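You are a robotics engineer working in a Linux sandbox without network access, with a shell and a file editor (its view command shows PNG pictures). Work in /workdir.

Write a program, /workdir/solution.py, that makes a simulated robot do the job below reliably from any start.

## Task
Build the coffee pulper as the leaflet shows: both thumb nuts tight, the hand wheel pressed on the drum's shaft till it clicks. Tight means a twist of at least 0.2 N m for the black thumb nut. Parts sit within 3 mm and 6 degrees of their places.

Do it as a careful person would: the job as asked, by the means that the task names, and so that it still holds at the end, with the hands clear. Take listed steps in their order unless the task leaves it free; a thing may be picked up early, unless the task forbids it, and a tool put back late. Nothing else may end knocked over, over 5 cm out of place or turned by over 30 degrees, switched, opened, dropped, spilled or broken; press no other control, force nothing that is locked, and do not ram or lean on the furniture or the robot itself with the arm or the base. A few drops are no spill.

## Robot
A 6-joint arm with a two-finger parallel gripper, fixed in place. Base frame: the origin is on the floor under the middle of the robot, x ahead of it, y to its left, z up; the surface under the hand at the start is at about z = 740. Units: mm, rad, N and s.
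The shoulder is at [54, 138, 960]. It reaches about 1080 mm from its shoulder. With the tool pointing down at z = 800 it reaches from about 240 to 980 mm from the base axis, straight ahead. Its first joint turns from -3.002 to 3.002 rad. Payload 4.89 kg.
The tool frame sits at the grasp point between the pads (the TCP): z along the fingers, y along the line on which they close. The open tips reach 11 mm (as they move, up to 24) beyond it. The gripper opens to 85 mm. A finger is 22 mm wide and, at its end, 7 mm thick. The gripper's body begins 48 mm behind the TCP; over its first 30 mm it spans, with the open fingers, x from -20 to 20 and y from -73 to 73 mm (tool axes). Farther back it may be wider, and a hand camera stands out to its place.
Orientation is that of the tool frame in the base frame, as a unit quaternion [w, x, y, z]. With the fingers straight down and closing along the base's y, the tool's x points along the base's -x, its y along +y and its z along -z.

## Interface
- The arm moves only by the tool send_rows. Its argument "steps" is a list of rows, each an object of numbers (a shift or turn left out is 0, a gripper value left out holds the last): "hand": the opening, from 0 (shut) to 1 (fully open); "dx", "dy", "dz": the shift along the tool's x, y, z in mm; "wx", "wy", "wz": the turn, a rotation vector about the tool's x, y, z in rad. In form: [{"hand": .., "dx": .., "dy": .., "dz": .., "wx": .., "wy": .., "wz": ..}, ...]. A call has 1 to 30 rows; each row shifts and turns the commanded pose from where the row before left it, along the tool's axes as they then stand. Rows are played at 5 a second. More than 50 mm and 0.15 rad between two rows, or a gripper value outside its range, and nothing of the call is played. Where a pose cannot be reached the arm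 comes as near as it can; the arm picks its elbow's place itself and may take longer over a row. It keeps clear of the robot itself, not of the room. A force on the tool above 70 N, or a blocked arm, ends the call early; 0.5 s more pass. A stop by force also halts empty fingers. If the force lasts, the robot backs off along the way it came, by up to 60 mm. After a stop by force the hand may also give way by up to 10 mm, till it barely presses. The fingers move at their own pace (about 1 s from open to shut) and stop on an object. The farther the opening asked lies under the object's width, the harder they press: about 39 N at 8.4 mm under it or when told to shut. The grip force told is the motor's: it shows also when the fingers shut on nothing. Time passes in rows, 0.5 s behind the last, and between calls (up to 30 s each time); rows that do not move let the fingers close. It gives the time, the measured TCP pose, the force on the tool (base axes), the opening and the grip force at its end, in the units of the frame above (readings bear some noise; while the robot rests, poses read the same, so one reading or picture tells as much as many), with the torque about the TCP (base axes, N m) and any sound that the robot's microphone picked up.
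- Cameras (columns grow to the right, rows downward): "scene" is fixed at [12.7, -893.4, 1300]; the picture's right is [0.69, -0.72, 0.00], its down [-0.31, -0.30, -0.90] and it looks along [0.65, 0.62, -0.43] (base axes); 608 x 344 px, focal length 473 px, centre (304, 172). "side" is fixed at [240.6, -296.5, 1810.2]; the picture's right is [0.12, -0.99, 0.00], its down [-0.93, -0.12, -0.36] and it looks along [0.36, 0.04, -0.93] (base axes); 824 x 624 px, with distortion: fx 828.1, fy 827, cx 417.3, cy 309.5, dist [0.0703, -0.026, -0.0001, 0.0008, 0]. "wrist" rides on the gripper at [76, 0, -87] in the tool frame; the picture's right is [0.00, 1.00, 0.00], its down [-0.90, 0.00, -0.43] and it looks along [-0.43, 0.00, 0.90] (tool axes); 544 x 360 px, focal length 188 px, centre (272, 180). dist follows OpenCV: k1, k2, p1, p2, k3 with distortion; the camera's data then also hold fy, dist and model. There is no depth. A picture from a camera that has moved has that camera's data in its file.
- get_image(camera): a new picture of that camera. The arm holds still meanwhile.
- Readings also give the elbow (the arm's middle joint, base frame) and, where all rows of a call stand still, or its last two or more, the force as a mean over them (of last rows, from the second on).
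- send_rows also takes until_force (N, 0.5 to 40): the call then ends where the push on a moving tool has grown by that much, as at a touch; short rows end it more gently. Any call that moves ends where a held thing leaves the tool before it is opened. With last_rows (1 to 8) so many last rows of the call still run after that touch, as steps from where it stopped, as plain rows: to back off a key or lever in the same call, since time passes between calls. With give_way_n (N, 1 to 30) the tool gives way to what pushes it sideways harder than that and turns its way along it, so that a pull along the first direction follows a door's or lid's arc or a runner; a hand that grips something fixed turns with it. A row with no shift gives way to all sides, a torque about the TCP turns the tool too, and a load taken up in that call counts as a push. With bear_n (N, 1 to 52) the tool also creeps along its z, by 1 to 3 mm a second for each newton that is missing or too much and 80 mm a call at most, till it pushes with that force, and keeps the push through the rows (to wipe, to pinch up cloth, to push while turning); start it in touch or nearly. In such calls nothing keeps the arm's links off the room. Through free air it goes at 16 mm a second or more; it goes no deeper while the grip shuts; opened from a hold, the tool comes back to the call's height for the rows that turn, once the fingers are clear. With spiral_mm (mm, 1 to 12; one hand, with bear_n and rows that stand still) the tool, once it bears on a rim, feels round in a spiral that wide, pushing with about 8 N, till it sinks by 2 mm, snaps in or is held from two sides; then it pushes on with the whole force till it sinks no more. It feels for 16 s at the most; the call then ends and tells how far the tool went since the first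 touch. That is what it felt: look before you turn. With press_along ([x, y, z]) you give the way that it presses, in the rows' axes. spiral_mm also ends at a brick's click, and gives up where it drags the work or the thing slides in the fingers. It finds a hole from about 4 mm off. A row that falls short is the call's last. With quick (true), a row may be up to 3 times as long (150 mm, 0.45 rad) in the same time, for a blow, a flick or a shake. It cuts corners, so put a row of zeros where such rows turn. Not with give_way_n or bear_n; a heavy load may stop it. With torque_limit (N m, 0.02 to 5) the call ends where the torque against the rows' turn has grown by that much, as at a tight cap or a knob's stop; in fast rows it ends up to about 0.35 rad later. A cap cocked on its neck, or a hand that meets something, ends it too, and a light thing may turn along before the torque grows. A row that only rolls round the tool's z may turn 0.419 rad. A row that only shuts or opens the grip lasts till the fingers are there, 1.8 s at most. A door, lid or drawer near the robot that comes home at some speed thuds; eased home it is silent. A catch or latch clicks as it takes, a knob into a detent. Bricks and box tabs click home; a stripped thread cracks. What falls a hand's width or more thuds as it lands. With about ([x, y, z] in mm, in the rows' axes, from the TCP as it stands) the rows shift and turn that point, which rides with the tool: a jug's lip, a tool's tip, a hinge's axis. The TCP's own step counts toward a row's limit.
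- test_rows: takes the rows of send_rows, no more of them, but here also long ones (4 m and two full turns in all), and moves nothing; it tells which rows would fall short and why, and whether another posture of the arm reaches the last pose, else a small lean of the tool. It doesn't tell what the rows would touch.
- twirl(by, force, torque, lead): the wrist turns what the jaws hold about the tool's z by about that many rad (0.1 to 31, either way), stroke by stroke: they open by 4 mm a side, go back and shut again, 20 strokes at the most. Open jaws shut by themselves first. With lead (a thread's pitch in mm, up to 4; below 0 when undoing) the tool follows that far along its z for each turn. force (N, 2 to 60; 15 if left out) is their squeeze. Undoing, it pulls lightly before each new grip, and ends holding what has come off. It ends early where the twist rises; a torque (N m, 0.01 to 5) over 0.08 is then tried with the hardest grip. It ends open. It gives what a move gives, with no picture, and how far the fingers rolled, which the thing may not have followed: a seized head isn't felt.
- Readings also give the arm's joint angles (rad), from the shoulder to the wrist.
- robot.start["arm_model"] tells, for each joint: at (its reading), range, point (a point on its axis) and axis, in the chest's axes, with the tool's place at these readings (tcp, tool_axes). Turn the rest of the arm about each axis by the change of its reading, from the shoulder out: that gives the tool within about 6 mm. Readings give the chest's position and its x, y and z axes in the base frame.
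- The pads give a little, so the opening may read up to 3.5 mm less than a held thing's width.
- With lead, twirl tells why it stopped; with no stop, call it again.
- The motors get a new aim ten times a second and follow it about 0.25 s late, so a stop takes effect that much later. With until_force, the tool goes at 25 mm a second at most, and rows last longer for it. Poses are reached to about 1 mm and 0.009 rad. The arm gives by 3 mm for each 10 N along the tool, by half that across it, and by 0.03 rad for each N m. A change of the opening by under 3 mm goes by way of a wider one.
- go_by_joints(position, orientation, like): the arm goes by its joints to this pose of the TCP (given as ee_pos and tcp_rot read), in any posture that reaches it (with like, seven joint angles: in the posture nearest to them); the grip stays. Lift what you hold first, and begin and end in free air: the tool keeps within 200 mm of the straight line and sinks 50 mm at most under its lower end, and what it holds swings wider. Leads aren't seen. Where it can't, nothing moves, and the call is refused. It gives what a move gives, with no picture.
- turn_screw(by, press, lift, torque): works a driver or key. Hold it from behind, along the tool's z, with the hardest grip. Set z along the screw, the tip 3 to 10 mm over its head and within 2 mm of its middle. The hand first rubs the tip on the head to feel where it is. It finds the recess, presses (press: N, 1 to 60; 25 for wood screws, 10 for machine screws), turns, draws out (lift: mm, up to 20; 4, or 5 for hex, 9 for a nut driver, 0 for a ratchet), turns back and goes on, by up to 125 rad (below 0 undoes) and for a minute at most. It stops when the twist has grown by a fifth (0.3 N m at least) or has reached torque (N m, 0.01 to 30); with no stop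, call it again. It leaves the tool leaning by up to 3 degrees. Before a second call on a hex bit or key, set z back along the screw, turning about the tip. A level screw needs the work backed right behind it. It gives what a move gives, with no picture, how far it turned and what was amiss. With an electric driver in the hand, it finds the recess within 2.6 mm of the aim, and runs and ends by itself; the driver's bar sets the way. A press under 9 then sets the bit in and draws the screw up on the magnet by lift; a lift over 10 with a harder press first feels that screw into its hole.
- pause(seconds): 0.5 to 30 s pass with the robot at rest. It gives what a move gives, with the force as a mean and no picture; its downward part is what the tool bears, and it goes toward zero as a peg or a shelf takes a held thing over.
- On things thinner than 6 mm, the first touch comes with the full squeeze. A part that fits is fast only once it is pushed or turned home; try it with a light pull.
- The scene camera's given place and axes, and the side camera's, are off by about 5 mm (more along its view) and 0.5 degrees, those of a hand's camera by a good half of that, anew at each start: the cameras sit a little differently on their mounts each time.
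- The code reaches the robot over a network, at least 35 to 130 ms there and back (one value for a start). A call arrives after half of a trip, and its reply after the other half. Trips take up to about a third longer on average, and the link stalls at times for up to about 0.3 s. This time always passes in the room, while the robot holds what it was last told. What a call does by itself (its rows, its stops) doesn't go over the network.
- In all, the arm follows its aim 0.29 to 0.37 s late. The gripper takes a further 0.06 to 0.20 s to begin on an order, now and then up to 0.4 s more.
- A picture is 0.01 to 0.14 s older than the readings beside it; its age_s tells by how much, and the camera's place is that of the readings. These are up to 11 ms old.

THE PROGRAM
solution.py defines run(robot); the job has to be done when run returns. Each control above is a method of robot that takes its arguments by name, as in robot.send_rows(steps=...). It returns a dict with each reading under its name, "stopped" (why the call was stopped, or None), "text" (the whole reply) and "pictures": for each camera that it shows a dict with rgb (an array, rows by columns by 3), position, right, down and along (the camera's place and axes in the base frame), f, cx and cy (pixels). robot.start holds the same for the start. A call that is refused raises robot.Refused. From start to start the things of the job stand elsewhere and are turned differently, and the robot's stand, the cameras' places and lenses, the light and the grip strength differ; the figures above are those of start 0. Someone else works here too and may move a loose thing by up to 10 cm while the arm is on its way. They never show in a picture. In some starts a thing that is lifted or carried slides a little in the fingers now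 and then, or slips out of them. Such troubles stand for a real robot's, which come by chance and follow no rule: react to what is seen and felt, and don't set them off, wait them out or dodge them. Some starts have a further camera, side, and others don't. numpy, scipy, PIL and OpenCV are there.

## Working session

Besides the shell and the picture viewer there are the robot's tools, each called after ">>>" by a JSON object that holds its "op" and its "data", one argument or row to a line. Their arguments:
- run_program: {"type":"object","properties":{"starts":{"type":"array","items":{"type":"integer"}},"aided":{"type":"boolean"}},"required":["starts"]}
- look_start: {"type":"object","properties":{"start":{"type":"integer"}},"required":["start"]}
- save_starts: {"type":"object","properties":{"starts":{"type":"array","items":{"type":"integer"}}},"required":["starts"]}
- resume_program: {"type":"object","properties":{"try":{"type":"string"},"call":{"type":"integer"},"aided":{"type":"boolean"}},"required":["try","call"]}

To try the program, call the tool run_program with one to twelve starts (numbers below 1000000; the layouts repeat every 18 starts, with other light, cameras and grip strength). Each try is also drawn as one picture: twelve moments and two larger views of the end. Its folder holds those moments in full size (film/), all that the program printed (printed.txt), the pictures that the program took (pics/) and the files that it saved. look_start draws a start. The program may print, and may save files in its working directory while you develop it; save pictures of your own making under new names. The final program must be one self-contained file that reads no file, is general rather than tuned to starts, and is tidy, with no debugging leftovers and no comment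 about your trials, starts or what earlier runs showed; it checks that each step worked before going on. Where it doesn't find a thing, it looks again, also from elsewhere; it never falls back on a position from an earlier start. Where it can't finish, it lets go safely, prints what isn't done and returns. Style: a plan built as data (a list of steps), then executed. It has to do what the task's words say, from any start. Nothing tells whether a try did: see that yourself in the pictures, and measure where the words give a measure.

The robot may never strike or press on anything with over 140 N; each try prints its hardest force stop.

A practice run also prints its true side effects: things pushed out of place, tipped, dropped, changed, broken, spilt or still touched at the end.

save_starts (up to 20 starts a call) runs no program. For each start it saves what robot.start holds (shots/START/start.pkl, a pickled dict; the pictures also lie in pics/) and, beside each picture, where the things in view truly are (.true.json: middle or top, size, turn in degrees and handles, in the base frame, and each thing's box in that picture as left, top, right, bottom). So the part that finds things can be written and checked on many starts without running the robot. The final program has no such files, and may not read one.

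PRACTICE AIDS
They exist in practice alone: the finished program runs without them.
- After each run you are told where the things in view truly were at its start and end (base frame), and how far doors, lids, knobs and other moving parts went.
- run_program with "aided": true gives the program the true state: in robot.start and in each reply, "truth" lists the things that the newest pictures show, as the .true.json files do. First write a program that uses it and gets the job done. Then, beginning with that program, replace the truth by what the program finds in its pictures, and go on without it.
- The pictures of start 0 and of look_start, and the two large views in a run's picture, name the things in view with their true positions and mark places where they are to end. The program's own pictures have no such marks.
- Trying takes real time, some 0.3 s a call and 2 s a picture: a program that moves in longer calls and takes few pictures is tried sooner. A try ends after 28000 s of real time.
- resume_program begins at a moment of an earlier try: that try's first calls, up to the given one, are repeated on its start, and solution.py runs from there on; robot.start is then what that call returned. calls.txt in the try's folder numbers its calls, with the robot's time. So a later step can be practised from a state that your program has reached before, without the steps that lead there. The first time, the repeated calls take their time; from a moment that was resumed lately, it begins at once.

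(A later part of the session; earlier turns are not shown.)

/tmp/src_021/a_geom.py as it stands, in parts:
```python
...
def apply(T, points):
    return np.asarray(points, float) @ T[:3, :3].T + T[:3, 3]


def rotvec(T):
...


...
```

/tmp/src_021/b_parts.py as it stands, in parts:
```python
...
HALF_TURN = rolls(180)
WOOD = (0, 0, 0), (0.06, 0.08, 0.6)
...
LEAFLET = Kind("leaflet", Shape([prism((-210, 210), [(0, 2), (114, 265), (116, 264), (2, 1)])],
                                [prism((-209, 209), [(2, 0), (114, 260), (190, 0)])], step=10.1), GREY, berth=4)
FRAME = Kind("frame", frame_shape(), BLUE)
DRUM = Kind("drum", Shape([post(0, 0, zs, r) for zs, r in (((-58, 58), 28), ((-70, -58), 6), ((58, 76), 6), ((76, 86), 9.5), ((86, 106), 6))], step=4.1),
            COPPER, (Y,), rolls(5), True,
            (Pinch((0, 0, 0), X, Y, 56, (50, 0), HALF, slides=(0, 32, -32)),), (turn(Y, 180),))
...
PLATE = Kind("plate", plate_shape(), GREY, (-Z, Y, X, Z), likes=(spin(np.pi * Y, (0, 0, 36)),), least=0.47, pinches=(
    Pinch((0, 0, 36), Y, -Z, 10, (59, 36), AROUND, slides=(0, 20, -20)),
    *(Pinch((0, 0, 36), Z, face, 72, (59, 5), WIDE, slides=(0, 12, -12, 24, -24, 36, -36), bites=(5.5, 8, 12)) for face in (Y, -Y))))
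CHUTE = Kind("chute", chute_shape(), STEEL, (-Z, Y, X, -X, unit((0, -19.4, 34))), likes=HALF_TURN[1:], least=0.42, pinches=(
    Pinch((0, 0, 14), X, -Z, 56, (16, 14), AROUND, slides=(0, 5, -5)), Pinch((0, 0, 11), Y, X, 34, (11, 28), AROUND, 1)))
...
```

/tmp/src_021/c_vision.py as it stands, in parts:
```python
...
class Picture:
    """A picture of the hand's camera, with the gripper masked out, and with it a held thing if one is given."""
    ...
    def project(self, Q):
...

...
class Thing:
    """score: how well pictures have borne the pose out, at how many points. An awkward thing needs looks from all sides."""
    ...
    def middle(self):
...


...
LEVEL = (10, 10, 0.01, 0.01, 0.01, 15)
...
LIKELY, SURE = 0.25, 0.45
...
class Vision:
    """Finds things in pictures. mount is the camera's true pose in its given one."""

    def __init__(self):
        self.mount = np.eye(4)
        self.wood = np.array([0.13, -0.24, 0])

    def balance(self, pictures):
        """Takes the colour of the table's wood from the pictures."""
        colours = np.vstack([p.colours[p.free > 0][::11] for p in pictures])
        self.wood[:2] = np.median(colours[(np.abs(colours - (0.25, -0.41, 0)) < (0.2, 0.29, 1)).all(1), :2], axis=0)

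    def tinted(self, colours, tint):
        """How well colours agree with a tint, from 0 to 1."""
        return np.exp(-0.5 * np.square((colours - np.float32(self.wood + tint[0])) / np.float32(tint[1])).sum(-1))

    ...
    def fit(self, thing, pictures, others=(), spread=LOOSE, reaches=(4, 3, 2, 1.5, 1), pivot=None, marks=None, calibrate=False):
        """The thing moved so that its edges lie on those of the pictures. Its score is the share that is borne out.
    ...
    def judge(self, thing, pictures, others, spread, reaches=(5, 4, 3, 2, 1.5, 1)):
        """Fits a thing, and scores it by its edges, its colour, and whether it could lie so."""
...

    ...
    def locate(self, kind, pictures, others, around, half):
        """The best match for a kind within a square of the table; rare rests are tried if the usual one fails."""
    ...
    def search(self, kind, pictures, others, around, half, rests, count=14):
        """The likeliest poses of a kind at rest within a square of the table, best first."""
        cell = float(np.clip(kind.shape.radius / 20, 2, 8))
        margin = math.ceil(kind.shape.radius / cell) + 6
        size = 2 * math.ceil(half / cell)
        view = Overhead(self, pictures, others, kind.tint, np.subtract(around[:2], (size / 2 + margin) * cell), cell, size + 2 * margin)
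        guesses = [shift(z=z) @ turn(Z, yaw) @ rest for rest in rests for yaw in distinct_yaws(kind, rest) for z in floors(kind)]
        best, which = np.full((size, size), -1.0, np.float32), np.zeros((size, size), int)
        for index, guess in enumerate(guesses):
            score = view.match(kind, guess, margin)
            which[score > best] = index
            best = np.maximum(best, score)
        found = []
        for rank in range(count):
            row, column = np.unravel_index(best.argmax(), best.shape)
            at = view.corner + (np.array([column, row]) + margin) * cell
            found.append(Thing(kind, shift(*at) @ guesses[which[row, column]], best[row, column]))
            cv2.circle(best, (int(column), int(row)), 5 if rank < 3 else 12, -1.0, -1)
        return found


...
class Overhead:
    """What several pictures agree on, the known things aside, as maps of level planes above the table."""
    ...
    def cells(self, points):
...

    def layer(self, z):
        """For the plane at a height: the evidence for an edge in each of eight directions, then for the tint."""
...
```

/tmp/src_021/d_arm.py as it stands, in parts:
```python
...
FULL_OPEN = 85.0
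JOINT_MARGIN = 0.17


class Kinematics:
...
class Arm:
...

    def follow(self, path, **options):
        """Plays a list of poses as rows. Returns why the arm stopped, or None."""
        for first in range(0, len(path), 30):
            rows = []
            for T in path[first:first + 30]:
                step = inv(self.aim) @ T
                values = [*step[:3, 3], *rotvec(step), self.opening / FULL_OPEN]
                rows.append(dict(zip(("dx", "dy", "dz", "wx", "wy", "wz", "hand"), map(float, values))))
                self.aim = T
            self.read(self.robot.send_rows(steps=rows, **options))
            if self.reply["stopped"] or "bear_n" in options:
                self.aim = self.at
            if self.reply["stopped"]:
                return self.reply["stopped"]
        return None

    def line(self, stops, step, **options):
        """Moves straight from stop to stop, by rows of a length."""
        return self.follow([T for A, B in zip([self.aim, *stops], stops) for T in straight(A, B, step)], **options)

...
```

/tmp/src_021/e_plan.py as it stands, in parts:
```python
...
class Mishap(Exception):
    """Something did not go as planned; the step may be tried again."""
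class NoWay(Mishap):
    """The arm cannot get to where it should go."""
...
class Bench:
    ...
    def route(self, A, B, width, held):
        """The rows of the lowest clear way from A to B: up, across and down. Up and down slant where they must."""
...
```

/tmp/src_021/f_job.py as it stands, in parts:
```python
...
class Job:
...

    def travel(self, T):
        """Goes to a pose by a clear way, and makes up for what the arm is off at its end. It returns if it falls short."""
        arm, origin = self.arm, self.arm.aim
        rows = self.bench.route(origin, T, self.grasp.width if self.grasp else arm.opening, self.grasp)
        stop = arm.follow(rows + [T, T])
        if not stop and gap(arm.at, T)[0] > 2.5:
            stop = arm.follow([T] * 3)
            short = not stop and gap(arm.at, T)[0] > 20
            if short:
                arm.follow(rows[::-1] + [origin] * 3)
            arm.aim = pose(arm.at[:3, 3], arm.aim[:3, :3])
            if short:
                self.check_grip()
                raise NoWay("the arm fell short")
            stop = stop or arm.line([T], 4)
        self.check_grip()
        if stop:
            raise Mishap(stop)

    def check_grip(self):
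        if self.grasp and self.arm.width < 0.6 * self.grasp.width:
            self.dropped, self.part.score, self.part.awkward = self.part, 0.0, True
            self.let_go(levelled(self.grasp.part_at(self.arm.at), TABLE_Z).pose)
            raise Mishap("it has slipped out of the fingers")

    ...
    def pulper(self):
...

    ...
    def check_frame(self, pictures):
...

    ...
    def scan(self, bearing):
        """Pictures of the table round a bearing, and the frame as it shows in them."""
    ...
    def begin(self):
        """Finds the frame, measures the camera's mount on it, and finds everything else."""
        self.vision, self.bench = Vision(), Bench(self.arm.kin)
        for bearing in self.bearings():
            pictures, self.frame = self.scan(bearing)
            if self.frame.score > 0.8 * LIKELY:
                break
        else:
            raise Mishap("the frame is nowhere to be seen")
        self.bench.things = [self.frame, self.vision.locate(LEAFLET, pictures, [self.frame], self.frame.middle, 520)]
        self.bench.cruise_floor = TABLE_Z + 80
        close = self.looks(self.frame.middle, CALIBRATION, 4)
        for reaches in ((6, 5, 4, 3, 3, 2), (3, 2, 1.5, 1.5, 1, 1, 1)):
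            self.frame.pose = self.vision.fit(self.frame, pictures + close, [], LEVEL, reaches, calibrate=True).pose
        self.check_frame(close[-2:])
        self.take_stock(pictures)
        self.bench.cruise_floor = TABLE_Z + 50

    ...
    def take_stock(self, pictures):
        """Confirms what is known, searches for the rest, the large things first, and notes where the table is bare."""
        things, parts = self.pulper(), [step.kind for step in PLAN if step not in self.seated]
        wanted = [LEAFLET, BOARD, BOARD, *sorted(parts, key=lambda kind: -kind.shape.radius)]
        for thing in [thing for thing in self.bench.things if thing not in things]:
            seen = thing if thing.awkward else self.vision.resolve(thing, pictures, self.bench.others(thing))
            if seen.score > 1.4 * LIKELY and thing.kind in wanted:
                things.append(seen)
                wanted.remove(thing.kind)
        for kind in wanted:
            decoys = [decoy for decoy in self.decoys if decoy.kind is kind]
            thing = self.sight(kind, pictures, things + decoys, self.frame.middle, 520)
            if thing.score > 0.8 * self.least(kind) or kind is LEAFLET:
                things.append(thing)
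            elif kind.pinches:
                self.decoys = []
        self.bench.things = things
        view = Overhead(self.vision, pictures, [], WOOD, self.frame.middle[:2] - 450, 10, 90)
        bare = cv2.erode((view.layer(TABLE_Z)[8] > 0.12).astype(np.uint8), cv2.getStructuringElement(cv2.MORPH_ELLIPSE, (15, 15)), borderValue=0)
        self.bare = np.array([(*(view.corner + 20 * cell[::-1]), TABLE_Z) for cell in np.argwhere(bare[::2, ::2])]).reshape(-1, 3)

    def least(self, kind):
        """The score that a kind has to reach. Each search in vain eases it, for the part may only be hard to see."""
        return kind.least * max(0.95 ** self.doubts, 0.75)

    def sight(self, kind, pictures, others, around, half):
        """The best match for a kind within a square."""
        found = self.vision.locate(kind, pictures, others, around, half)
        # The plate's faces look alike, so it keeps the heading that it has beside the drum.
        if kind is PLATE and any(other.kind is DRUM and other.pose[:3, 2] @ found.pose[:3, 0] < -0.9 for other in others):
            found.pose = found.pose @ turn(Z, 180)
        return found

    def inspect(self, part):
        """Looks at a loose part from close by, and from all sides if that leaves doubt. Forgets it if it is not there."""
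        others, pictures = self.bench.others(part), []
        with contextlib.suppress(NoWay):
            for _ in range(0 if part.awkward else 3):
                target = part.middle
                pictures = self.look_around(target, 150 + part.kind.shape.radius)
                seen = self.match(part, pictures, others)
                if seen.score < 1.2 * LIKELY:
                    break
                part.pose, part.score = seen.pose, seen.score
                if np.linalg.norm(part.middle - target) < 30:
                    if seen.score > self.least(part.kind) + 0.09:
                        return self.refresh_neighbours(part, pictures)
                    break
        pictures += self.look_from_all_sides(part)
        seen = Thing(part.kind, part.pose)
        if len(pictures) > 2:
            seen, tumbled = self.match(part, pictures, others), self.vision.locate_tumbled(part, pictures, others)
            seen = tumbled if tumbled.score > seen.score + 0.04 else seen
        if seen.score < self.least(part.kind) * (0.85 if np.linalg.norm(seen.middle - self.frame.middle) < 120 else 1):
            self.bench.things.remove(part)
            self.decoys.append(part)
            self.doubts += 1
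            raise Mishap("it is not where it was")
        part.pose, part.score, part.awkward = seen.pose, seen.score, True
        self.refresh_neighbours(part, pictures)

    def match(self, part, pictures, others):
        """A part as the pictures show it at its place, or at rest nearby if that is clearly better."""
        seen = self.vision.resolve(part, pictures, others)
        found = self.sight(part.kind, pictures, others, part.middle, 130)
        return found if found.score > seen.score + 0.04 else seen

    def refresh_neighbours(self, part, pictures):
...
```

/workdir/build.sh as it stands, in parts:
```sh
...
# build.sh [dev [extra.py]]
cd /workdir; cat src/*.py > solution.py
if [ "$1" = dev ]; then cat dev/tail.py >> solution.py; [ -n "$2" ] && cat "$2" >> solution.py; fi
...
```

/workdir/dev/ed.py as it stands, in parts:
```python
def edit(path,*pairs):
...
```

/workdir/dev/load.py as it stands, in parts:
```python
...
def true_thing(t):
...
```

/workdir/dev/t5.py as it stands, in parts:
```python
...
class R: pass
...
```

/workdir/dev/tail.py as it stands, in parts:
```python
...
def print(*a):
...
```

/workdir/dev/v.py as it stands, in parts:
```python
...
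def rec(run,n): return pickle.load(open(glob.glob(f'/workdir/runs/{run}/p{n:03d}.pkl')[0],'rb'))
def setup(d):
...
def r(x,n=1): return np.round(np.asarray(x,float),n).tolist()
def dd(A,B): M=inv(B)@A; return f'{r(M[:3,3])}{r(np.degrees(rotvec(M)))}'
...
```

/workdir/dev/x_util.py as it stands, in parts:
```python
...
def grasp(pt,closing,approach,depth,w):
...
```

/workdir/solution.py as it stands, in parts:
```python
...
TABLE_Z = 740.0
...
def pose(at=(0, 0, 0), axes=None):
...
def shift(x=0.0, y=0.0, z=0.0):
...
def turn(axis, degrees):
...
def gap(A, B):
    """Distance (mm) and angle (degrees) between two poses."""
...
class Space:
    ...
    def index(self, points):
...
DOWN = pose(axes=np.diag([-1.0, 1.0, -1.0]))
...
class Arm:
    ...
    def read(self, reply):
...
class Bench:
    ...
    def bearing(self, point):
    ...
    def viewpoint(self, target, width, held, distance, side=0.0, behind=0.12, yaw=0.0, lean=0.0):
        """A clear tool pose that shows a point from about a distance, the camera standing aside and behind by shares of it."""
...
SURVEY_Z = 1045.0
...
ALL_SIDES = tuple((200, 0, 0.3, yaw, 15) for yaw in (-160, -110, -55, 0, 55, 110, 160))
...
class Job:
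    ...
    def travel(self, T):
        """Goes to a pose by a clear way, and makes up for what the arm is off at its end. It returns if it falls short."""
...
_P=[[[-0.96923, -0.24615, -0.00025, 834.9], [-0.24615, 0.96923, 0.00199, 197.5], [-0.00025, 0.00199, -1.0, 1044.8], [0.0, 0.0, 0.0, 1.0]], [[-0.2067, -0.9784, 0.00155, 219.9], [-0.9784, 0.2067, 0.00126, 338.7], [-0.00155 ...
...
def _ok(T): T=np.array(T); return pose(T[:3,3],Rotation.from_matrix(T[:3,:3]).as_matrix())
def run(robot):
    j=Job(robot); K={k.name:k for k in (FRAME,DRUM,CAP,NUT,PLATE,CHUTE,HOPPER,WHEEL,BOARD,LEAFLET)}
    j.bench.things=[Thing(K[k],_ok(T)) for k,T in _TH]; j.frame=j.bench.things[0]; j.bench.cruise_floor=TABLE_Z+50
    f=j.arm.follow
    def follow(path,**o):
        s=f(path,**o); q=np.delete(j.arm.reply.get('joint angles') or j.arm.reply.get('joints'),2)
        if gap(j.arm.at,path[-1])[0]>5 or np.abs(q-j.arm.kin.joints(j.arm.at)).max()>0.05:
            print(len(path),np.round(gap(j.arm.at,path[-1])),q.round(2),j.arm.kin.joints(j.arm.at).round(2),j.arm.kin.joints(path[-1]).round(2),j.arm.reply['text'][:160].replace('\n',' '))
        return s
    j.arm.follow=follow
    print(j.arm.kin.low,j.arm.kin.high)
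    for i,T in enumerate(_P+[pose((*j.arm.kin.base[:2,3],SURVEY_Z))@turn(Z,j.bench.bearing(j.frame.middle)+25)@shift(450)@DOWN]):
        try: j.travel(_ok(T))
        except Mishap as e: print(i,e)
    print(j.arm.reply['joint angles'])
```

```bash
cd /workdir && python - <<'EOF'
s=open('solution.py').read()
i=s.index("    for i,T in enumerate(_P+")
s=s[:i]+'''    j.travel(_ok(_P[3])); part=j.bench.things[-1]
    target=np.maximum(part.middle,(-np.inf,-np.inf,TABLE_Z+30))
    for view in ALL_SIDES:
        try: j.travel(j.bench.viewpoint(target,85,None,*view))
        except Mishap as e: print(view,e)
    print(j.arm.reply['text'])
    T=pose((*j.arm.kin.base[:2,3],SURVEY_Z))@turn(Z,j.bench.bearing(j.frame.middle)+25)@shift(450)@DOWN
    try: j.travel(T)
    except Mishap as e: print('survey',e)
    try:
        j.arm.read(robot.go_by_joints(position=j.arm.reply['ee_pos'],orientation=j.arm.reply['tcp_rot'],like=j.arm.reply['joint angles'])); print('go',np.round(gap(j.arm.at,j.arm.aim),1),j.arm.reply['text'][:200]); j.arm.aim=j.arm.at
    except robot.Refused as e: print('refused',e)
    try: j.travel(T); print('arrived',np.round(gap(j.arm.at,T),1))
    except Mishap as e: print('survey',e)
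'''
s=s.replace("j.arm.reply['text'][:160]","j.arm.reply['text'].split('ee_pos')[0][:260]")
open('solution.py','w').write(s)
EOF
```

```text
(no output)
```

>>> {"op": "run_program", "data": {
  "starts": [43],
  "aided": true
}}

```text
start 43: the program ran to its end; ended at 63 s after 20 calls; force stops 0; side effects: none; picture: runs/023_start43/film.png
truly, at the start (base frame, mm): pulper frame middle [585.0, 460.0, 799.0], turned 135.0 degrees; copper drum middle [454.0, 649.0, 777.0], turned -137.0 degrees; breast plate middle [514.0, 713.0, 785.0], turned -47.0 degrees; bean chute middle [386.0, 581.0, 769.0], turned -47.0 degrees; bearing cap middle [576.0, 149.0, 746.0], turned 167.0 degrees; bearing cap middle [573.0, 244.0, 746.0], turned 178.0 degrees; cherry hopper middle [840.0, 343.0, 778.0], turned -45.0 degrees; black thumb nut middle [743.0, 478.0, 752.0], turned 49.0 degrees; black thumb nut middle [796.0, 449.0, 752.0], turned 152.0 degrees; hand wheel middle [795.0, 207.0, 775.0], turned -144.0 degrees
truly, at the end (base frame, mm): pulper frame middle [585.0, 460.0, 799.0], turned 135.0 degrees; copper drum middle [454.0, 649.0, 777.0], turned -137.0 degrees; breast plate middle [514.0, 713.0, 785.0], turned -47.0 degrees; bean chute middle [386.0, 581.0, 769.0], turned -47.0 degrees; bearing cap middle [576.0, 149.0, 746.0], turned 167.0 degrees; bearing cap middle [573.0, 244.0, 746.0], turned 178.0 degrees; cherry hopper middle [840.0, 343.0, 778.0], turned -45.0 degrees; black thumb nut middle [743.0, 478.0, 752.0], turned 49.0 degrees; black thumb nut middle [796.0, 449.0, 752.0], turned 152.0 degrees; hand wheel middle [795.0, 207.0, 775.0], turned -144.0 degrees; left coffee pulper parts board middle [444.0, 648.0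, 753.0], turned -47.0 degrees
[-2.96706 -1.65806  0.03491 -1.15192  0.15    -3.05433] [2.96706    1.95477    2.86234    4.76475    2.99159265 3.05433   ]
42 [ 5. 14.] [1.04 0.05 2.19 1.95 1.63 2.89] [1.04 0.05 2.19 1.95 1.63 2.89] [1.08 0.02 2.22 2.01 1.69 2.7 ] t: 39.9 
3 [ 5. 14.] [1.04 0.05 2.19 1.95 1.63 2.89] [1.04 0.05 2.19 1.95 1.63 2.89] [1.08 0.02 2.22 2.01 1.69 2.7 ] t: 41.2 
t: 42.5
ee_pos: [134.1, 365.6, 883.3]
tcp_rot: [0.083, 0.788, 0.598, -0.119]
force: [0.3, -0.2, -0.8]
moment: [-0.01, 0.06, -0.01]
grip_width: 85.1
grasp_force: 0.1
joint angles: [1.045, 0.038, 0.0, 2.196, 1.951, 1.63, 2.897]
elbow: [59.5, 17.5, 1384.0]
joints allow a turn about the tool's z of: [0.175, -5.934]
chest position: [-0.0, -0.0, 960.2]
chest axes: [[1.0, 0.0, 0.0], [0.0, 1.0, 0.0], [0.0, 0.0, 1.0]]
26 [25. 14.] [ 0.8  -0.14  1.96  1.78  1.57 -0.12] [ 0.8  -0.14  1.96  1.78  1.57 -0.12] [ 0.85 -0.12  1.94  1.82  1.57 -0.3 ] t: 48.5 
3 [25. 14.] [ 0.8  -0.14  1.96  1.78  1.57 -0.12] [ 0.8  -0.14  1.96  1.78  1.57 -0.12] [ 0.85 -0.12  1.94  1.82  1.57 -0.3 ] t: 49.8 
survey the arm fell short
go [ 0.1 13.6] t: 56.8
ee_pos: [133.3, 366.5, 882.9]
tcp_rot: [0.084, 0.786, 0.6, -0.12]
force: [-0.5, -0.1, -0.6]
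moment: [-0.03, -0.02, 0.02]
grip_width: 85.1
grasp_force: 0.1
joint angles: [1.049, 0.044, 0.0, 2.1
arrived [1.2 0.2]
```

```bash
cd /workdir && for k in plate cap drum; do echo "-- $k"; grep -h -E "(tumbled\?|inspect) $k" runs/019*/log.txt runs/021*/log.txt | grep -v start38 | awk '/inspect/{printf "I%s/r%s%s ",$5,$9,$NF} /tumbled/{printf "t%s%s ",$4,$NF}' | sed 's/TRUE//g; s/0\././g' ; echo; done; grep -n -E "sits|RESULT" runs/021_start36/log.txt runs/020_start108/log.txt | cut -c1-110
```

```text
-- plate
I.65/r0[0,1,0]t0 t.62[0,0,0]t90 I.61/r1[0,0,0]t90 t.59[0,0,-1]t90 I.57/r1[0,0,0]t90 I.67/r1[-231,-326,5]t90 I.67/r1[-231,-326,4]t90 I.66/r1[-230,-327,5]t90 I.69/r1[-231,-326,0]t90 I.57/r0[-1,-1,0]t0 t.61[0,-1,0]t54 I.61/r0[0,-1,0]t54 t.62[0,-1,-1]t54 I.62/r0[0,-1,-1]t54 I.65/r2[-1,-1,-1]t90 I.66/r1[0,-1,-2]t90 t.25[216,-85,-118]t90 t.22[-261,-661,55]t90 I.40/r1[-261,-661,55]t90 I.68/r0[-1,0,0]t0 t.15[83,-115,62]t31 I.39/r0[-10,-2,66]t31 t.22[62,-128,72]t29 t.15[233,-210,50]t29 I.66/r0[-1,0,0]t0 t.61[-1,0,-1]t88 I.61/r1[-1,1,-1]t88 t.65[-1,0,0]t88 I.65/r1[-1,0,0]t88 I.72/r2[-1,0,0]t90 I.60/r0[4,0,-4]t0 I.57/r0[4,0,-5]t0 t.40[1,0,3]t0 t.19[170,-38,18]t0 t.35[0,3,2]t0 t.23[174,-36,21]t0 I.52/r0[4,0,-4]t0 t.43[-11,-10,-3]t0 I.54/r0[1,-1,3]t0 t.19[-39,-30,13]t0 I.69/r0[0,1,0]t0 t.45[8,-4,-2]t0 I.69/r0[0,0,0]t0 t.17[112,54,26]t0 I.67/r0[0,0,0]t0 I.60/r0[0,0,0]t0 t.39[13,-14,-9]t0 I.55/r0[0,0,0]t0 t.26[6,-7,-2]t0 I.58/r0[0,0,0]t0 I.68/r0[0,0,0]t0 t.63[1,0,-1]t0 I.62/r0[0,0,0]t0 t.68[0,0,0]t0 I.68/r0[0,0,0]t0 I.68/r0[0,-1,0]t0 t.69[0,0,-1]t70 I.69/r1[0,-1,0]t70 t.69[0,0,0]t70 I.68/r1[0,0,0]t70 I.65/r2[0,-1,0]t90 I.66/r0[0,0,0]t0 t.23[17,-51,13]t0 I.66/r0[0,1,0]t0 t.21[25,-18,-5]t0 I.68/r0[0,0,0]t0 I.72/r0[0,0,0]t0 t.33[-3,-17,-7]t0 I.63/r0[0,0,0]t0 t.32[0,1,-8]t0 I.67/r0[0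,0,0]t0 I.76/r0[0,0,0]t0 
-- cap
I.59/r0[0,0,0]t0 t.62[0,0,0]t0 I.62/r0[0,1,0]t0 t.53[0,1,-1]t0 I.51/r0[0,1,0]t0 I.65/r0[0,0,0]t0 t.44[0,0,-1]t79 I.44/r0[0,0,-1]t79 t.66[1,0,-1]t79 I.66/r0[1,0,-1]t79 I.47/r0[-1,-1,0]t0 t.55[0,-1,-1]t14 I.55/r1[0,-1,-1]t14 t.59[0,-1,-1]t14 I.59/r1[0,-1,-1]t14 I.51/r0[-1,0,0]t0 t.53[2,-3,-1]t180 I.53/r0[2,-3,-1]t180 t.48[1,-3,0]t180 I.50/r0[1,-2,0]t180 t.23[-184,-447,45]t0 t.36[-190,-416,57]t0 I.36/r0[-190,-416,57]t0 t.33[-220,-429,68]t0 t.44[0,-2,-1]t180 I.45/r0[0,-2,0]t180 t.23[-185,-449,47]t0 I.54/r0[-1,0,0]t0 t.60[-1,0,-1]t0 I.57/r0[-1,0,0]t0 t.57[-1,0,0]t0 I.58/r0[0,0,0]t0 t.52[-1,0,0]t39 I.52/r1[-1,0,0]t39 t.58[0,0,0]t39 I.55/r1[0,0,0]t39 I.63/r0[-1,0,0]t0 t.59[0,0,0]t180 I.59/r0[0,0,0]t180 t.59[0,0,0]t180 I.58/r0[0,0,0]t180 I.66/r0[0,1,0]t180 
-- drum
I.54/r0[0,0,1]t90 t.50[0,0,-1]t97 I.50/r0[0,0,-1]t97 t.52[0,0,-1]t97 I.50/r0[0,0,0]t97 I.50/r0[-1,0,1]t90 t.49[-1,-1,-1]t100 I.49/r0[-1,-1,-1]t100 t.52[-1,-1,-1]t100 I.52/r0[-1,-1,-1]t100 I.54/r0[0,0,1]t90 t.56[0,0,-1]t100 I.56/r0[0,0,-1]t100 t.58[0,0,-1]t100 I.57/r0[0,0,-1]t100 I.51/r0[0,0,1]t90 t.37[1,0,0]t31 I.37/r0[1,0,0]t31 t.37[1,0,0]t31 I.37/r0[1,0,0]t31 t.36[1,0,0]t31 I.39/r0[1,0,0]t31 t.36[1,0,0]t31 I.36/r0[1,0,0]t31 t.34[1,0,0]t31 t.41[1,0,0]t31 I.41/r0[1,0,0]t31 t.36[1,0,0]t31 I.53/r0[-2,0,1]t90 t.54[-1,0,1]t90 I.53/r0[-1,0,1]t90 t.55[-1,0,0]t90 I.54/r0[-1,0,1]t90 I.50/r0[4,0,-3]t90 t.49[0,-1,4]t90 I.48/r0[0,-1,4]t90 t.38[1,-1,3]t90 I.38/r0[1,-1,3]t90 I.56/r0[3,-2,-3]t90 I.54/r0[-1,1,1]t90 t.56[0,0,1]t90 I.56/r0[0,0,1]t90 t.57[0,0,1]t90 I.56/r0[0,0,1]t90 I.53/r0[0,-1,1]t90 t.48[0,0,1]t90 I.47/r0[1,0,1]t90 t.49[1,0,0]t90 I.49/r0[1,0,1]t90 I.54/r0[1,0,1]t90 t.58[0,-1,0]t90 I.57/r0[0,-1,1]t90 t.56[0,-1,0]t90 I.56/r0[0,-1,1]t90 I.55/r0[-1,0,1]t90 t.59[0,0,0]t90 I.59/r0[0,0,0]t90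 t.58[0,0,0]t90 I.58/r0[0,0,0]t90 I.56/r0[0,1,1]t90 t.56[1,0,0]t90 I.56/r0[0,0,1]t90 t.57[0,0,1]t90 I.57/r0[0,0,1]t90 I.58/r0[-1,0,1]t90 t.54[0,0,0]t90 I.54/r0[0,0,1]t90 t.55[0,0,0]t90 I.54/r0[0,0,1]t90 
runs/021_start36/log.txt:17:[367|c166|p51]  sits True 0.50/0.50 n342 [1,0.3] TRUE[-1,-1,-1]t90
runs/021_start36/log.txt:18:RESULT the drum True
runs/021_start36/log.txt:41:[694|c305|p92]  sits True 0.76/0.76 n434 [0.6,0.3] TRUE[-1,0,0]t0
runs/021_start36/log.txt:42:RESULT the breast plate True
runs/021_start36/log.txt:61:[970|c439|p128]  sits True 0.63/0.65 n305 [1.2,1.2] TRUE[0,0,1]t0
runs/021_start36/log.txt:62:RESULT the bean chute True
runs/020_start108/log.txt:6:[170|c83|p26]  sits True 0.57/0.57 n348 [1.3,0.1] 
runs/020_start108/log.txt:13:[232|c120|p36]  sits True 0.60/0.62 n312 [1,4.2] 
runs/020_start108/log.txt:19:[296|c160|p46]  sits True 0.61/0.61 n299 [0.8,0.4] 
runs/020_start108/log.txt:27:[534|c204|p56]  sits True 0.46/0.47 n220 [0.8,1.6] 
runs/020_start108/log.txt:35:[769|c252|p66]  sits True 0.53/0.53 n218 [1.5,3.3] 
runs/020_start108/log.txt:41:[834|c290|p76]  sits True 0.81/0.81 n450 [0.6,0.3] 
runs/020_start108/log.txt:50:[933|c348|p87]  sits True 0.66/0.68 n314 [1.6,0.6] 
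runs/020_start108/log.txt:57:[997|c387|p97]  sits True 0.55/0.59 n1602 [1.1,0.5] 
runs/020_start108/log.txt:74:[1256|c514|p132]  sits True 0.60/0.61 n465 [1.2,0.7] 
```

```bash
cd /workdir && diff -rq src /tmp/src_021; cat > /tmp/b.py <<'EOF'
exec(open('/workdir/dev/v.py').read())
ims=[]
for run,ns in (('021_start36',(90,91,92)),('020_start108',(74,75,76))):
    row=[]
    for n in ns:
        d=rec(run,n); v,p,things,g=setup(d); pl=[t for t in things if t.kind is PLATE][0]
        u,w=p.project(apply(inv(p.camera@v.mount),pl.middle)).astype(int)
        row.append(cv2.resize(cv2.getRectSubPix(p.rgb,(130,110),(float(u),float(w))),None,fx=3.5,fy=3.5,interpolation=cv2.INTER_CUBIC))
    ims.append(np.hstack(row))
cv2.imwrite('/workdir/o.png',np.vstack(ims)[...,::-1])
EOF
python /tmp/b.py
```

```text
(no output)
```

View /workdir/o.png

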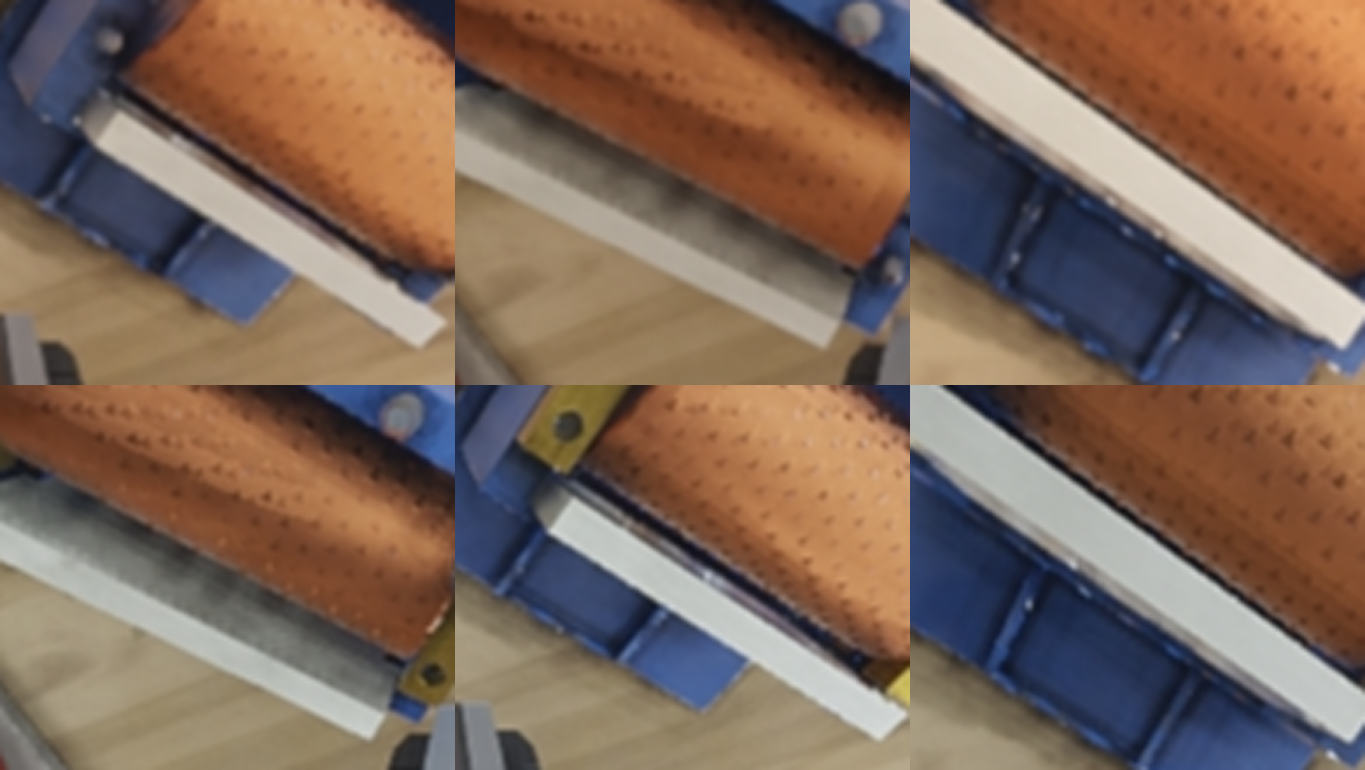

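```bash
cd /workdir && cat > /tmp/e2.py <<'EOF'
exec(open('/workdir/dev/ed.py').read())
edit('b_parts.py','likes=HALF_TURN[1:], least=0.42, pinches','likes=HALF_TURN[1:], pinches')
edit('c_vision.py',
'''    """Finds things in pictures. mount is the camera's true pose in its given one."""
''','''    """Finds things in pictures. mount is the camera's true pose in its given one; table is the table's outline."""
''',
'''        self.wood = np.array([0.13, -0.24, 0])
''','''        self.wood = np.array([0.13, -0.24, 0])
        self.table = None
''',
'''    def tinted(self, colours, tint):''','''    def map_table(self, pictures, around):
        """Takes the table's outline from the pictures. Returns the points at which it is bare all round."""
        view = Overhead(self, pictures, [], WOOD, around[:2] - 700, 10, 140)
        wood = (view.layer(TABLE_Z)[8] > 0.12).astype(np.uint8)
        broad = cv2.morphologyEx(wood, cv2.MORPH_OPEN, np.ones((5, 5)))
        if broad.any():
            self.table = cv2.convexHull(np.float32(view.corner + 10 * np.argwhere(broad)[:, ::-1]))
        bare = cv2.erode(wood, cv2.getStructuringElement(cv2.MORPH_ELLIPSE, (15, 15)), borderValue=0)
        points = view.corner + 20 * np.argwhere(bare[::2, ::2])[:, ::-1]
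        return np.insert(points[np.abs(points - around[:2]).max(1) < 380], 2, TABLE_Z, axis=1)

    def calibrate(self, frame, pictures):
        """Measures the camera's mount on the frame, from several first guesses. Returns the frame."""
        options = []
        for offset in (0, 6, -6, 12, -12):
            self.mount, found = shift(z=offset), frame
            for reaches in ((6, 5, 4, 3, 3, 2), (3, 2, 1.5, 1.5, 1, 1, 1)) * 2:
                found = self.fit(found, pictures, [], LEVEL, reaches, calibrate=True)
            options.append((found, self.mount))
        found, self.mount = max(options, key=lambda option: option[0].score)
        return found

    def tinted(self, colours, tint):''',
'''        found = []
        for rank in range(count):
''','''        if kind.pinches and self.table is not None:
            outline = view.cells(self.table[:, 0]) - margin
            best[cv2.fillConvexPoly(np.zeros(best.shape, np.uint8), outline.astype(np.int32), 1) == 0] = -1.0
        found = []
        for rank in range(count):
''')
edit('d_arm.py',
'JOINT_MARGIN = 0.17\n','JOINT_MARGIN = 0.17\nFELL_SHORT = "the arm fell short"\n',
('    def follow(self, path, **options):','    def line('),
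'''    def play(self, path, **options):
        """Plays poses as the rows of one call. Returns why the arm stopped, or None."""
        rows = []
        for T in path:
            step = inv(self.aim) @ T
            values = [*step[:3, 3], *rotvec(step), self.opening / FULL_OPEN]
            rows.append(dict(zip(("dx", "dy", "dz", "wx", "wy", "wz", "hand"), map(float, values))))
            self.aim = T
        self.read(self.robot.send_rows(steps=rows, **options))
        return self.reply["stopped"]

    def astray(self):
        far, angle = gap(self.at, self.aim)
        return far > 20 or angle > 2.5

    def follow(self, path, **options):
        """Plays any number of poses. Returns why the arm stopped, or None; after a stop it aims at where it is."""
        for first in range(0, len(path), 30):
            stop = self.play(path[first:first + 30], **options)
            if not stop and not options and self.astray():
                stop = self.play([self.aim] * 3) or (FELL_SHORT if self.astray() else None)
            if stop or "bear_n" in options:
                self.aim = self.at
            if stop:
                return stop
        return None

''')
edit('f_job.py',
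('    def travel(self, T):','    def check_grip'),
'''    def travel(self, T):
        """Goes to a pose by a clear way, anew if the arm falls short, and makes up for what it is off at the end."""
        arm = self.arm
        for _ in range(3):
            rows = self.bench.route(arm.aim, T, self.grasp.width if self.grasp else arm.opening, self.grasp)
            stop = arm.follow(rows + [T, T])
            if not stop and gap(arm.at, T)[0] > 2.5:
                stop = arm.follow([T] * 3)
                arm.aim = pose(arm.at[:3, 3], arm.aim[:3, :3])
                stop = stop or arm.line([T], 4)
            self.check_grip()
            if not stop:
                return
            if stop != FELL_SHORT:
                raise Mishap(stop)
        raise NoWay(FELL_SHORT)

''',
'''            pictures, self.frame = self.scan(bearing)
            if self.frame.score > 0.8 * LIKELY:
''','''            pictures, frame = self.scan(bearing)
            self.frame = self.vision.judge(self.vision.calibrate(frame, pictures), pictures, [], LEVEL)
            if self.frame.score > LIKELY:
''',
('        for reaches in ((6, 5, 4, 3, 3, 2), (3, 2','        self.check_frame(close'),
'''        self.frame.pose = self.vision.calibrate(self.frame, pictures + close).pose
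''',
'''        things, parts = self.pulper(), [step''','''        self.bare = self.vision.map_table(pictures, self.frame.middle)
        things, parts = self.pulper(), [step''',
'''        """Confirms what is known, searches for the rest, the large things first, and notes where the table is bare."""''',
'''        """Maps the table, confirms what is known and searches for the rest, the large things first."""''',
'''            decoys = [decoy for decoy in self.decoys if decoy.kind is kind]
            thing = self.sight(kind, pictures, things + decoys, self.frame.middle, 520)
''','''            decoys = [decoy for decoy in self.decoys if decoy.kind is kind and decoy.score < self.least(kind)]
            thing = self.vision.locate(kind, pictures, things + decoys, self.frame.middle, 520)
''',
'''or kind is LEAFLET:
                things.append(thing)
''','''or kind is LEAFLET:
                things.append(self.headed(thing, things))
''',
('        view = Overhead(self.vision, pictures, [], WOOD','\n    def least'),'',
'max(0.95 ** self.doubts, 0.75)','max(0.93 ** self.doubts, 0.75)',
('    def sight(self, kind','    def inspect'),
'''    def headed(self, found, others):
        """The plate's faces look alike, so it keeps the heading that it had; at first that of the drum beside it."""
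        headings = [thing.pose[:3, 0] for thing in self.bench.things if thing.kind is PLATE]
        headings += [thing.pose[:3, 2] for thing in others if thing.kind is DRUM]
        if found.kind is PLATE and headings and headings[0] @ found.pose[:3, 0] < 0:
            found.pose = found.pose @ turn(Z, 180)
        return found

''',
'seen = tumbled if tumbled.score > seen.score + 0.04 else seen','seen = self.headed(tumbled, others) if tumbled.score > seen.score + 0.04 else seen',
'            self.decoys.append(part)\n','            self.decoys.append(Thing(part.kind, part.pose, seen.score))\n',
'''        found = self.sight(part.kind, pictures, others, part.middle, 130)
        return found if found.score > seen.score + 0.04 else seen
''','''        found = self.vision.locate(part.kind, pictures, others, part.middle, 130)
        return self.headed(found if found.score > seen.score + 0.04 else seen, others)
''')
EOF
python /tmp/e2.py && ./build.sh && cat > /tmp/a.py <<'EOF'
exec(open('/workdir/dev/t5.py').read())
# replay begin() on the recorded first pictures, with a further error of the mount
runs=sorted(os.path.basename(p) for p in glob.glob('/workdir/runs/02[01]_*'))[int(sys.argv[1])::2]
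for run in runs:
    start=int(run.split('start')[1]); ds=[rec(run,n) for n in range(1,17)]; m0=rec(run,18)['mount']
    rng=np.random.default_rng(start); want=np.array([*rng.normal(0,3.5,2),rng.choice([-13,13])])
    E=np.eye(4) if start==38 else m0@pose(-want)
    pics=[Picture(d['pic'],d['at'],d['width'],np.eye(4)) for d in ds]
    for p in pics: p.camera=p.camera@E
    rb=R(); rb.start=pickle.load(open(f'/workdir/shots/{start%18}/start.pkl','rb')); j=Job(rb)
    it=iter(pics); j.look=lambda:next(it); j.travel=lambda T:None; t0=time.time()
    sc=[]; f=Vision.judge
    j.begin(); dt=time.time()-t0
    tr=[true_thing(t) for t in TRUTH[start%18] if t['name'].split()[-1] in KINDS]
    err=[min([np.linalg.norm(t.middle-u.middle) for u in j.bench.things if u.kind is t.kind],default=999) for t in tr if t.kind.pinches or t.kind is FRAME]
    pl=[t for t in tr if t.kind is PLATE][0].pose[:3,0]@[t for t in j.bench.things if t.kind is PLATE][0].pose[:3,0]
    ins=min(cv2.pointPolygonTest(j.vision.table,tuple(map(float,t.middle[:2])),True) for t in tr if t.kind.pinches)
    print(run,f'frame {j.frame.score:.2f}',dd(E@j.vision.mount,m0),'err',r(max(err)),'inside',r(ins,0),'bare',len(j.bare),len(rec(run,18)['bare']),'plate',r(pl),f'{dt:.0f}s',flush=True)
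    np.save(f'/tmp/table{start}.npy',j.vision.table)
EOF
(OMP_NUM_THREADS=1 timeout 500 python /tmp/a.py 0 > o1.txt 2>&1 & OMP_NUM_THREADS=1 timeout 500 python /tmp/a.py 1 > o2.txt 2>&1; wait); cat o1.txt o2.txt; python -c "
import numpy as np,cv2
print([cv2.pointPolygonTest(np.load('/tmp/table%d.npy'%s),p,True) for s,p in ((43,(134,351)),(38,(185,-322)),(38,(450,-29)))])"
```

```text
1868 solution.py
020_start108 frame 0.54 [-0.0, 0.0, 0.1][0.0, 0.0, 0.0] err 1.4 inside 248.0 bare 170 189 plate 1.0 90s
020_start112 frame 0.57 [0.0, -0.1, -0.0][-0.0, -0.0, -0.0] err 1.1 inside 224.0 bare 175 185 plate 1.0 79s
020_start119 frame 0.47 [0.0, -0.1, -0.0][-0.0, -0.0, -0.0] err 1.5 inside 215.0 bare 145 146 plate 1.0 83s
020_start122 frame 0.57 [0.1, -0.0, -0.1][-0.0, -0.0, -0.0] err 1.5 inside 221.0 bare 200 197 plate 1.0 109s
021_start36 frame 0.52 [0.1, 0.1, 0.1][0.0, -0.0, -0.0] err 1.9 inside 248.0 bare 181 185 plate 1.0 88s
020_start111 frame 0.48 [0.0, 0.0, -0.1][-0.0, -0.0, 0.0] err 1.2 inside 209.0 bare 188 198 plate 1.0 94s
020_start117 frame 0.39 [0.0, -0.1, 0.0][-0.0, -0.0, 0.0] err 1.8 inside 154.0 bare 175 194 plate 1.0 103s
020_start120 frame 0.55 [0.1, -0.1, -0.0][-0.0, -0.0, -0.0] err 1.5 inside 231.0 bare 209 221 plate 1.0 76s
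020_start124 frame 0.46 [-0.0, 0.0, -0.0][0.0, 0.0, -0.0] err 1.1 inside 204.0 bare 160 166 plate 1.0 111s
021_start38 frame 0.49 [1.7, 0.5, 3.6][-0.3, -0.2, 0.2] err 1.9 inside 227.0 bare 205 229 plate 1.0 85sTraceback (most recent call last):
  File "<string>", line 3, in <module>
    print([cv2.pointPolygonTest(np.load('/tmp/table%d.npy'%s),p,True) for s,p in ((43,(134,351)),(38,(185,-322)),(38,(450,-29)))])
                                ~~~~~~~^^^^^^^^^^^^^^^^^^^^^^
    fid = stack.enter_context(open(os.fspath(file), "rb"))
                              ~~~~^^^^^^^^^^^^^^^^^^^^^^^
FileNotFoundError: [Errno 2] No such file or directory: '/tmp/table43.npy'
```

```bash
cd /workdir; cat > /tmp/b.py <<'EOF'
exec(open('/workdir/dev/t5.py').read())
for run,ns,pts in (('021_start43',range(118,127),[(134,351),(333,372)]),('021_start38',range(319,328),[(185,-322),(450,-29),(379,-277)])):
    d=rec(run,ns[0]); v,p,things,g=setup(d); ps=[setup(rec(run,n))[1] for n in ns]; fr=[t for t in things if t.kind is FRAME][0]
    bare=v.map_table(ps,fr.middle); print(run,len(bare),[round(cv2.pointPolygonTest(v.table,q,True)) for q in pts],r(v.table[:,0],0))
    f=v.locate(CHUTE,ps,[t for t in things if t.kind is not CHUTE],fr.middle,520); print(r(f.middle),f'{f.score:.2f}')
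EOF
OMP_NUM_THREADS=1 timeout 200 python /tmp/b.py; awk 'length>130{print FILENAME":"FNR": "$0}' src/*.py | cut -c1-60
```

```text
021_start43 100 [-29, 127] [[1275.0, 391.0], [1175.0, 491.0], [525.0, 1131.0], [495.0, 1151.0], [415.0, 1151.0], [225.0, 961.0], [-85.0, 651.0], [-85.0, 611.0], [765.0, -239.0], [865.0, -239.0], [1175.0, 61.0], [1275.0, 171.0]]
[332.8, 372.3, 760.0] 0.38
021_start38 174 [-9, -28, 97] [[1261.0, -239.0], [1081.0, -59.0], [851.0, 171.0], [791.0, 221.0], [741.0, 221.0], [-129.0, -649.0], [-129.0, -689.0], [-29.0, -1149.0], [511.0, -1149.0], [581.0, -1089.0], [1181.0, -459.0], [1261.0, -339.0]]
[379.4, -275.0, 769.0] 0.42
src/b_parts.py:103:     return Shape(walls + [box((-55, 55),
src/b_parts.py:109:     rim = [Piece([(r * np.cos(a), r * np
src/b_parts.py:110:     return Shape([post(0, 0, (0, 20), 13
src/b_parts.py:135: DRUM = Kind("drum", Shape([post(0, 0, zs
src/b_parts.py:138: CAP = Kind("cap", Shape([box((-7, 7), (-
src/b_parts.py:143: NUT = Kind("nut", Shape([post(0, 0, (0, 
src/b_parts.py:149:     *(Pinch((0, 0, 36), Z, face, 72, (59
src/c_vision.py:298:         view = Overhead(self, pictures,
src/c_vision.py:411:             for (column, row), z, chann
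src/c_vision.py:451:         return np.ravel_multi_index(tup
src/c_vision.py:471:         odds = (self.tint ** 3 + 0.01) 
src/c_vision.py:481:         for keep, blur, step in ((400, 
src/d_arm.py:38:         q = np.stack([q1, q2, q3, q2 + q3 -
src/e_plan.py:37:         return all(clearance(gripper(openi
src/e_plan.py:85:         room = min(limit, links[:, 2].min(
src/e_plan.py:148:         for way in unit([sign * axis * (1
src/f_job.py:168:                 ray = (np.multiply(u - dat
src/f_job.py:295:             room = np.minimum(room, thing.
src/f_job.py:302:         return [pose(spot) @ turn(Z, yaw) 
src/f_job.py:326:         source = Site(self.bench, part, pa
src/f_job.py:346:                 moves = [link(source, Site
```

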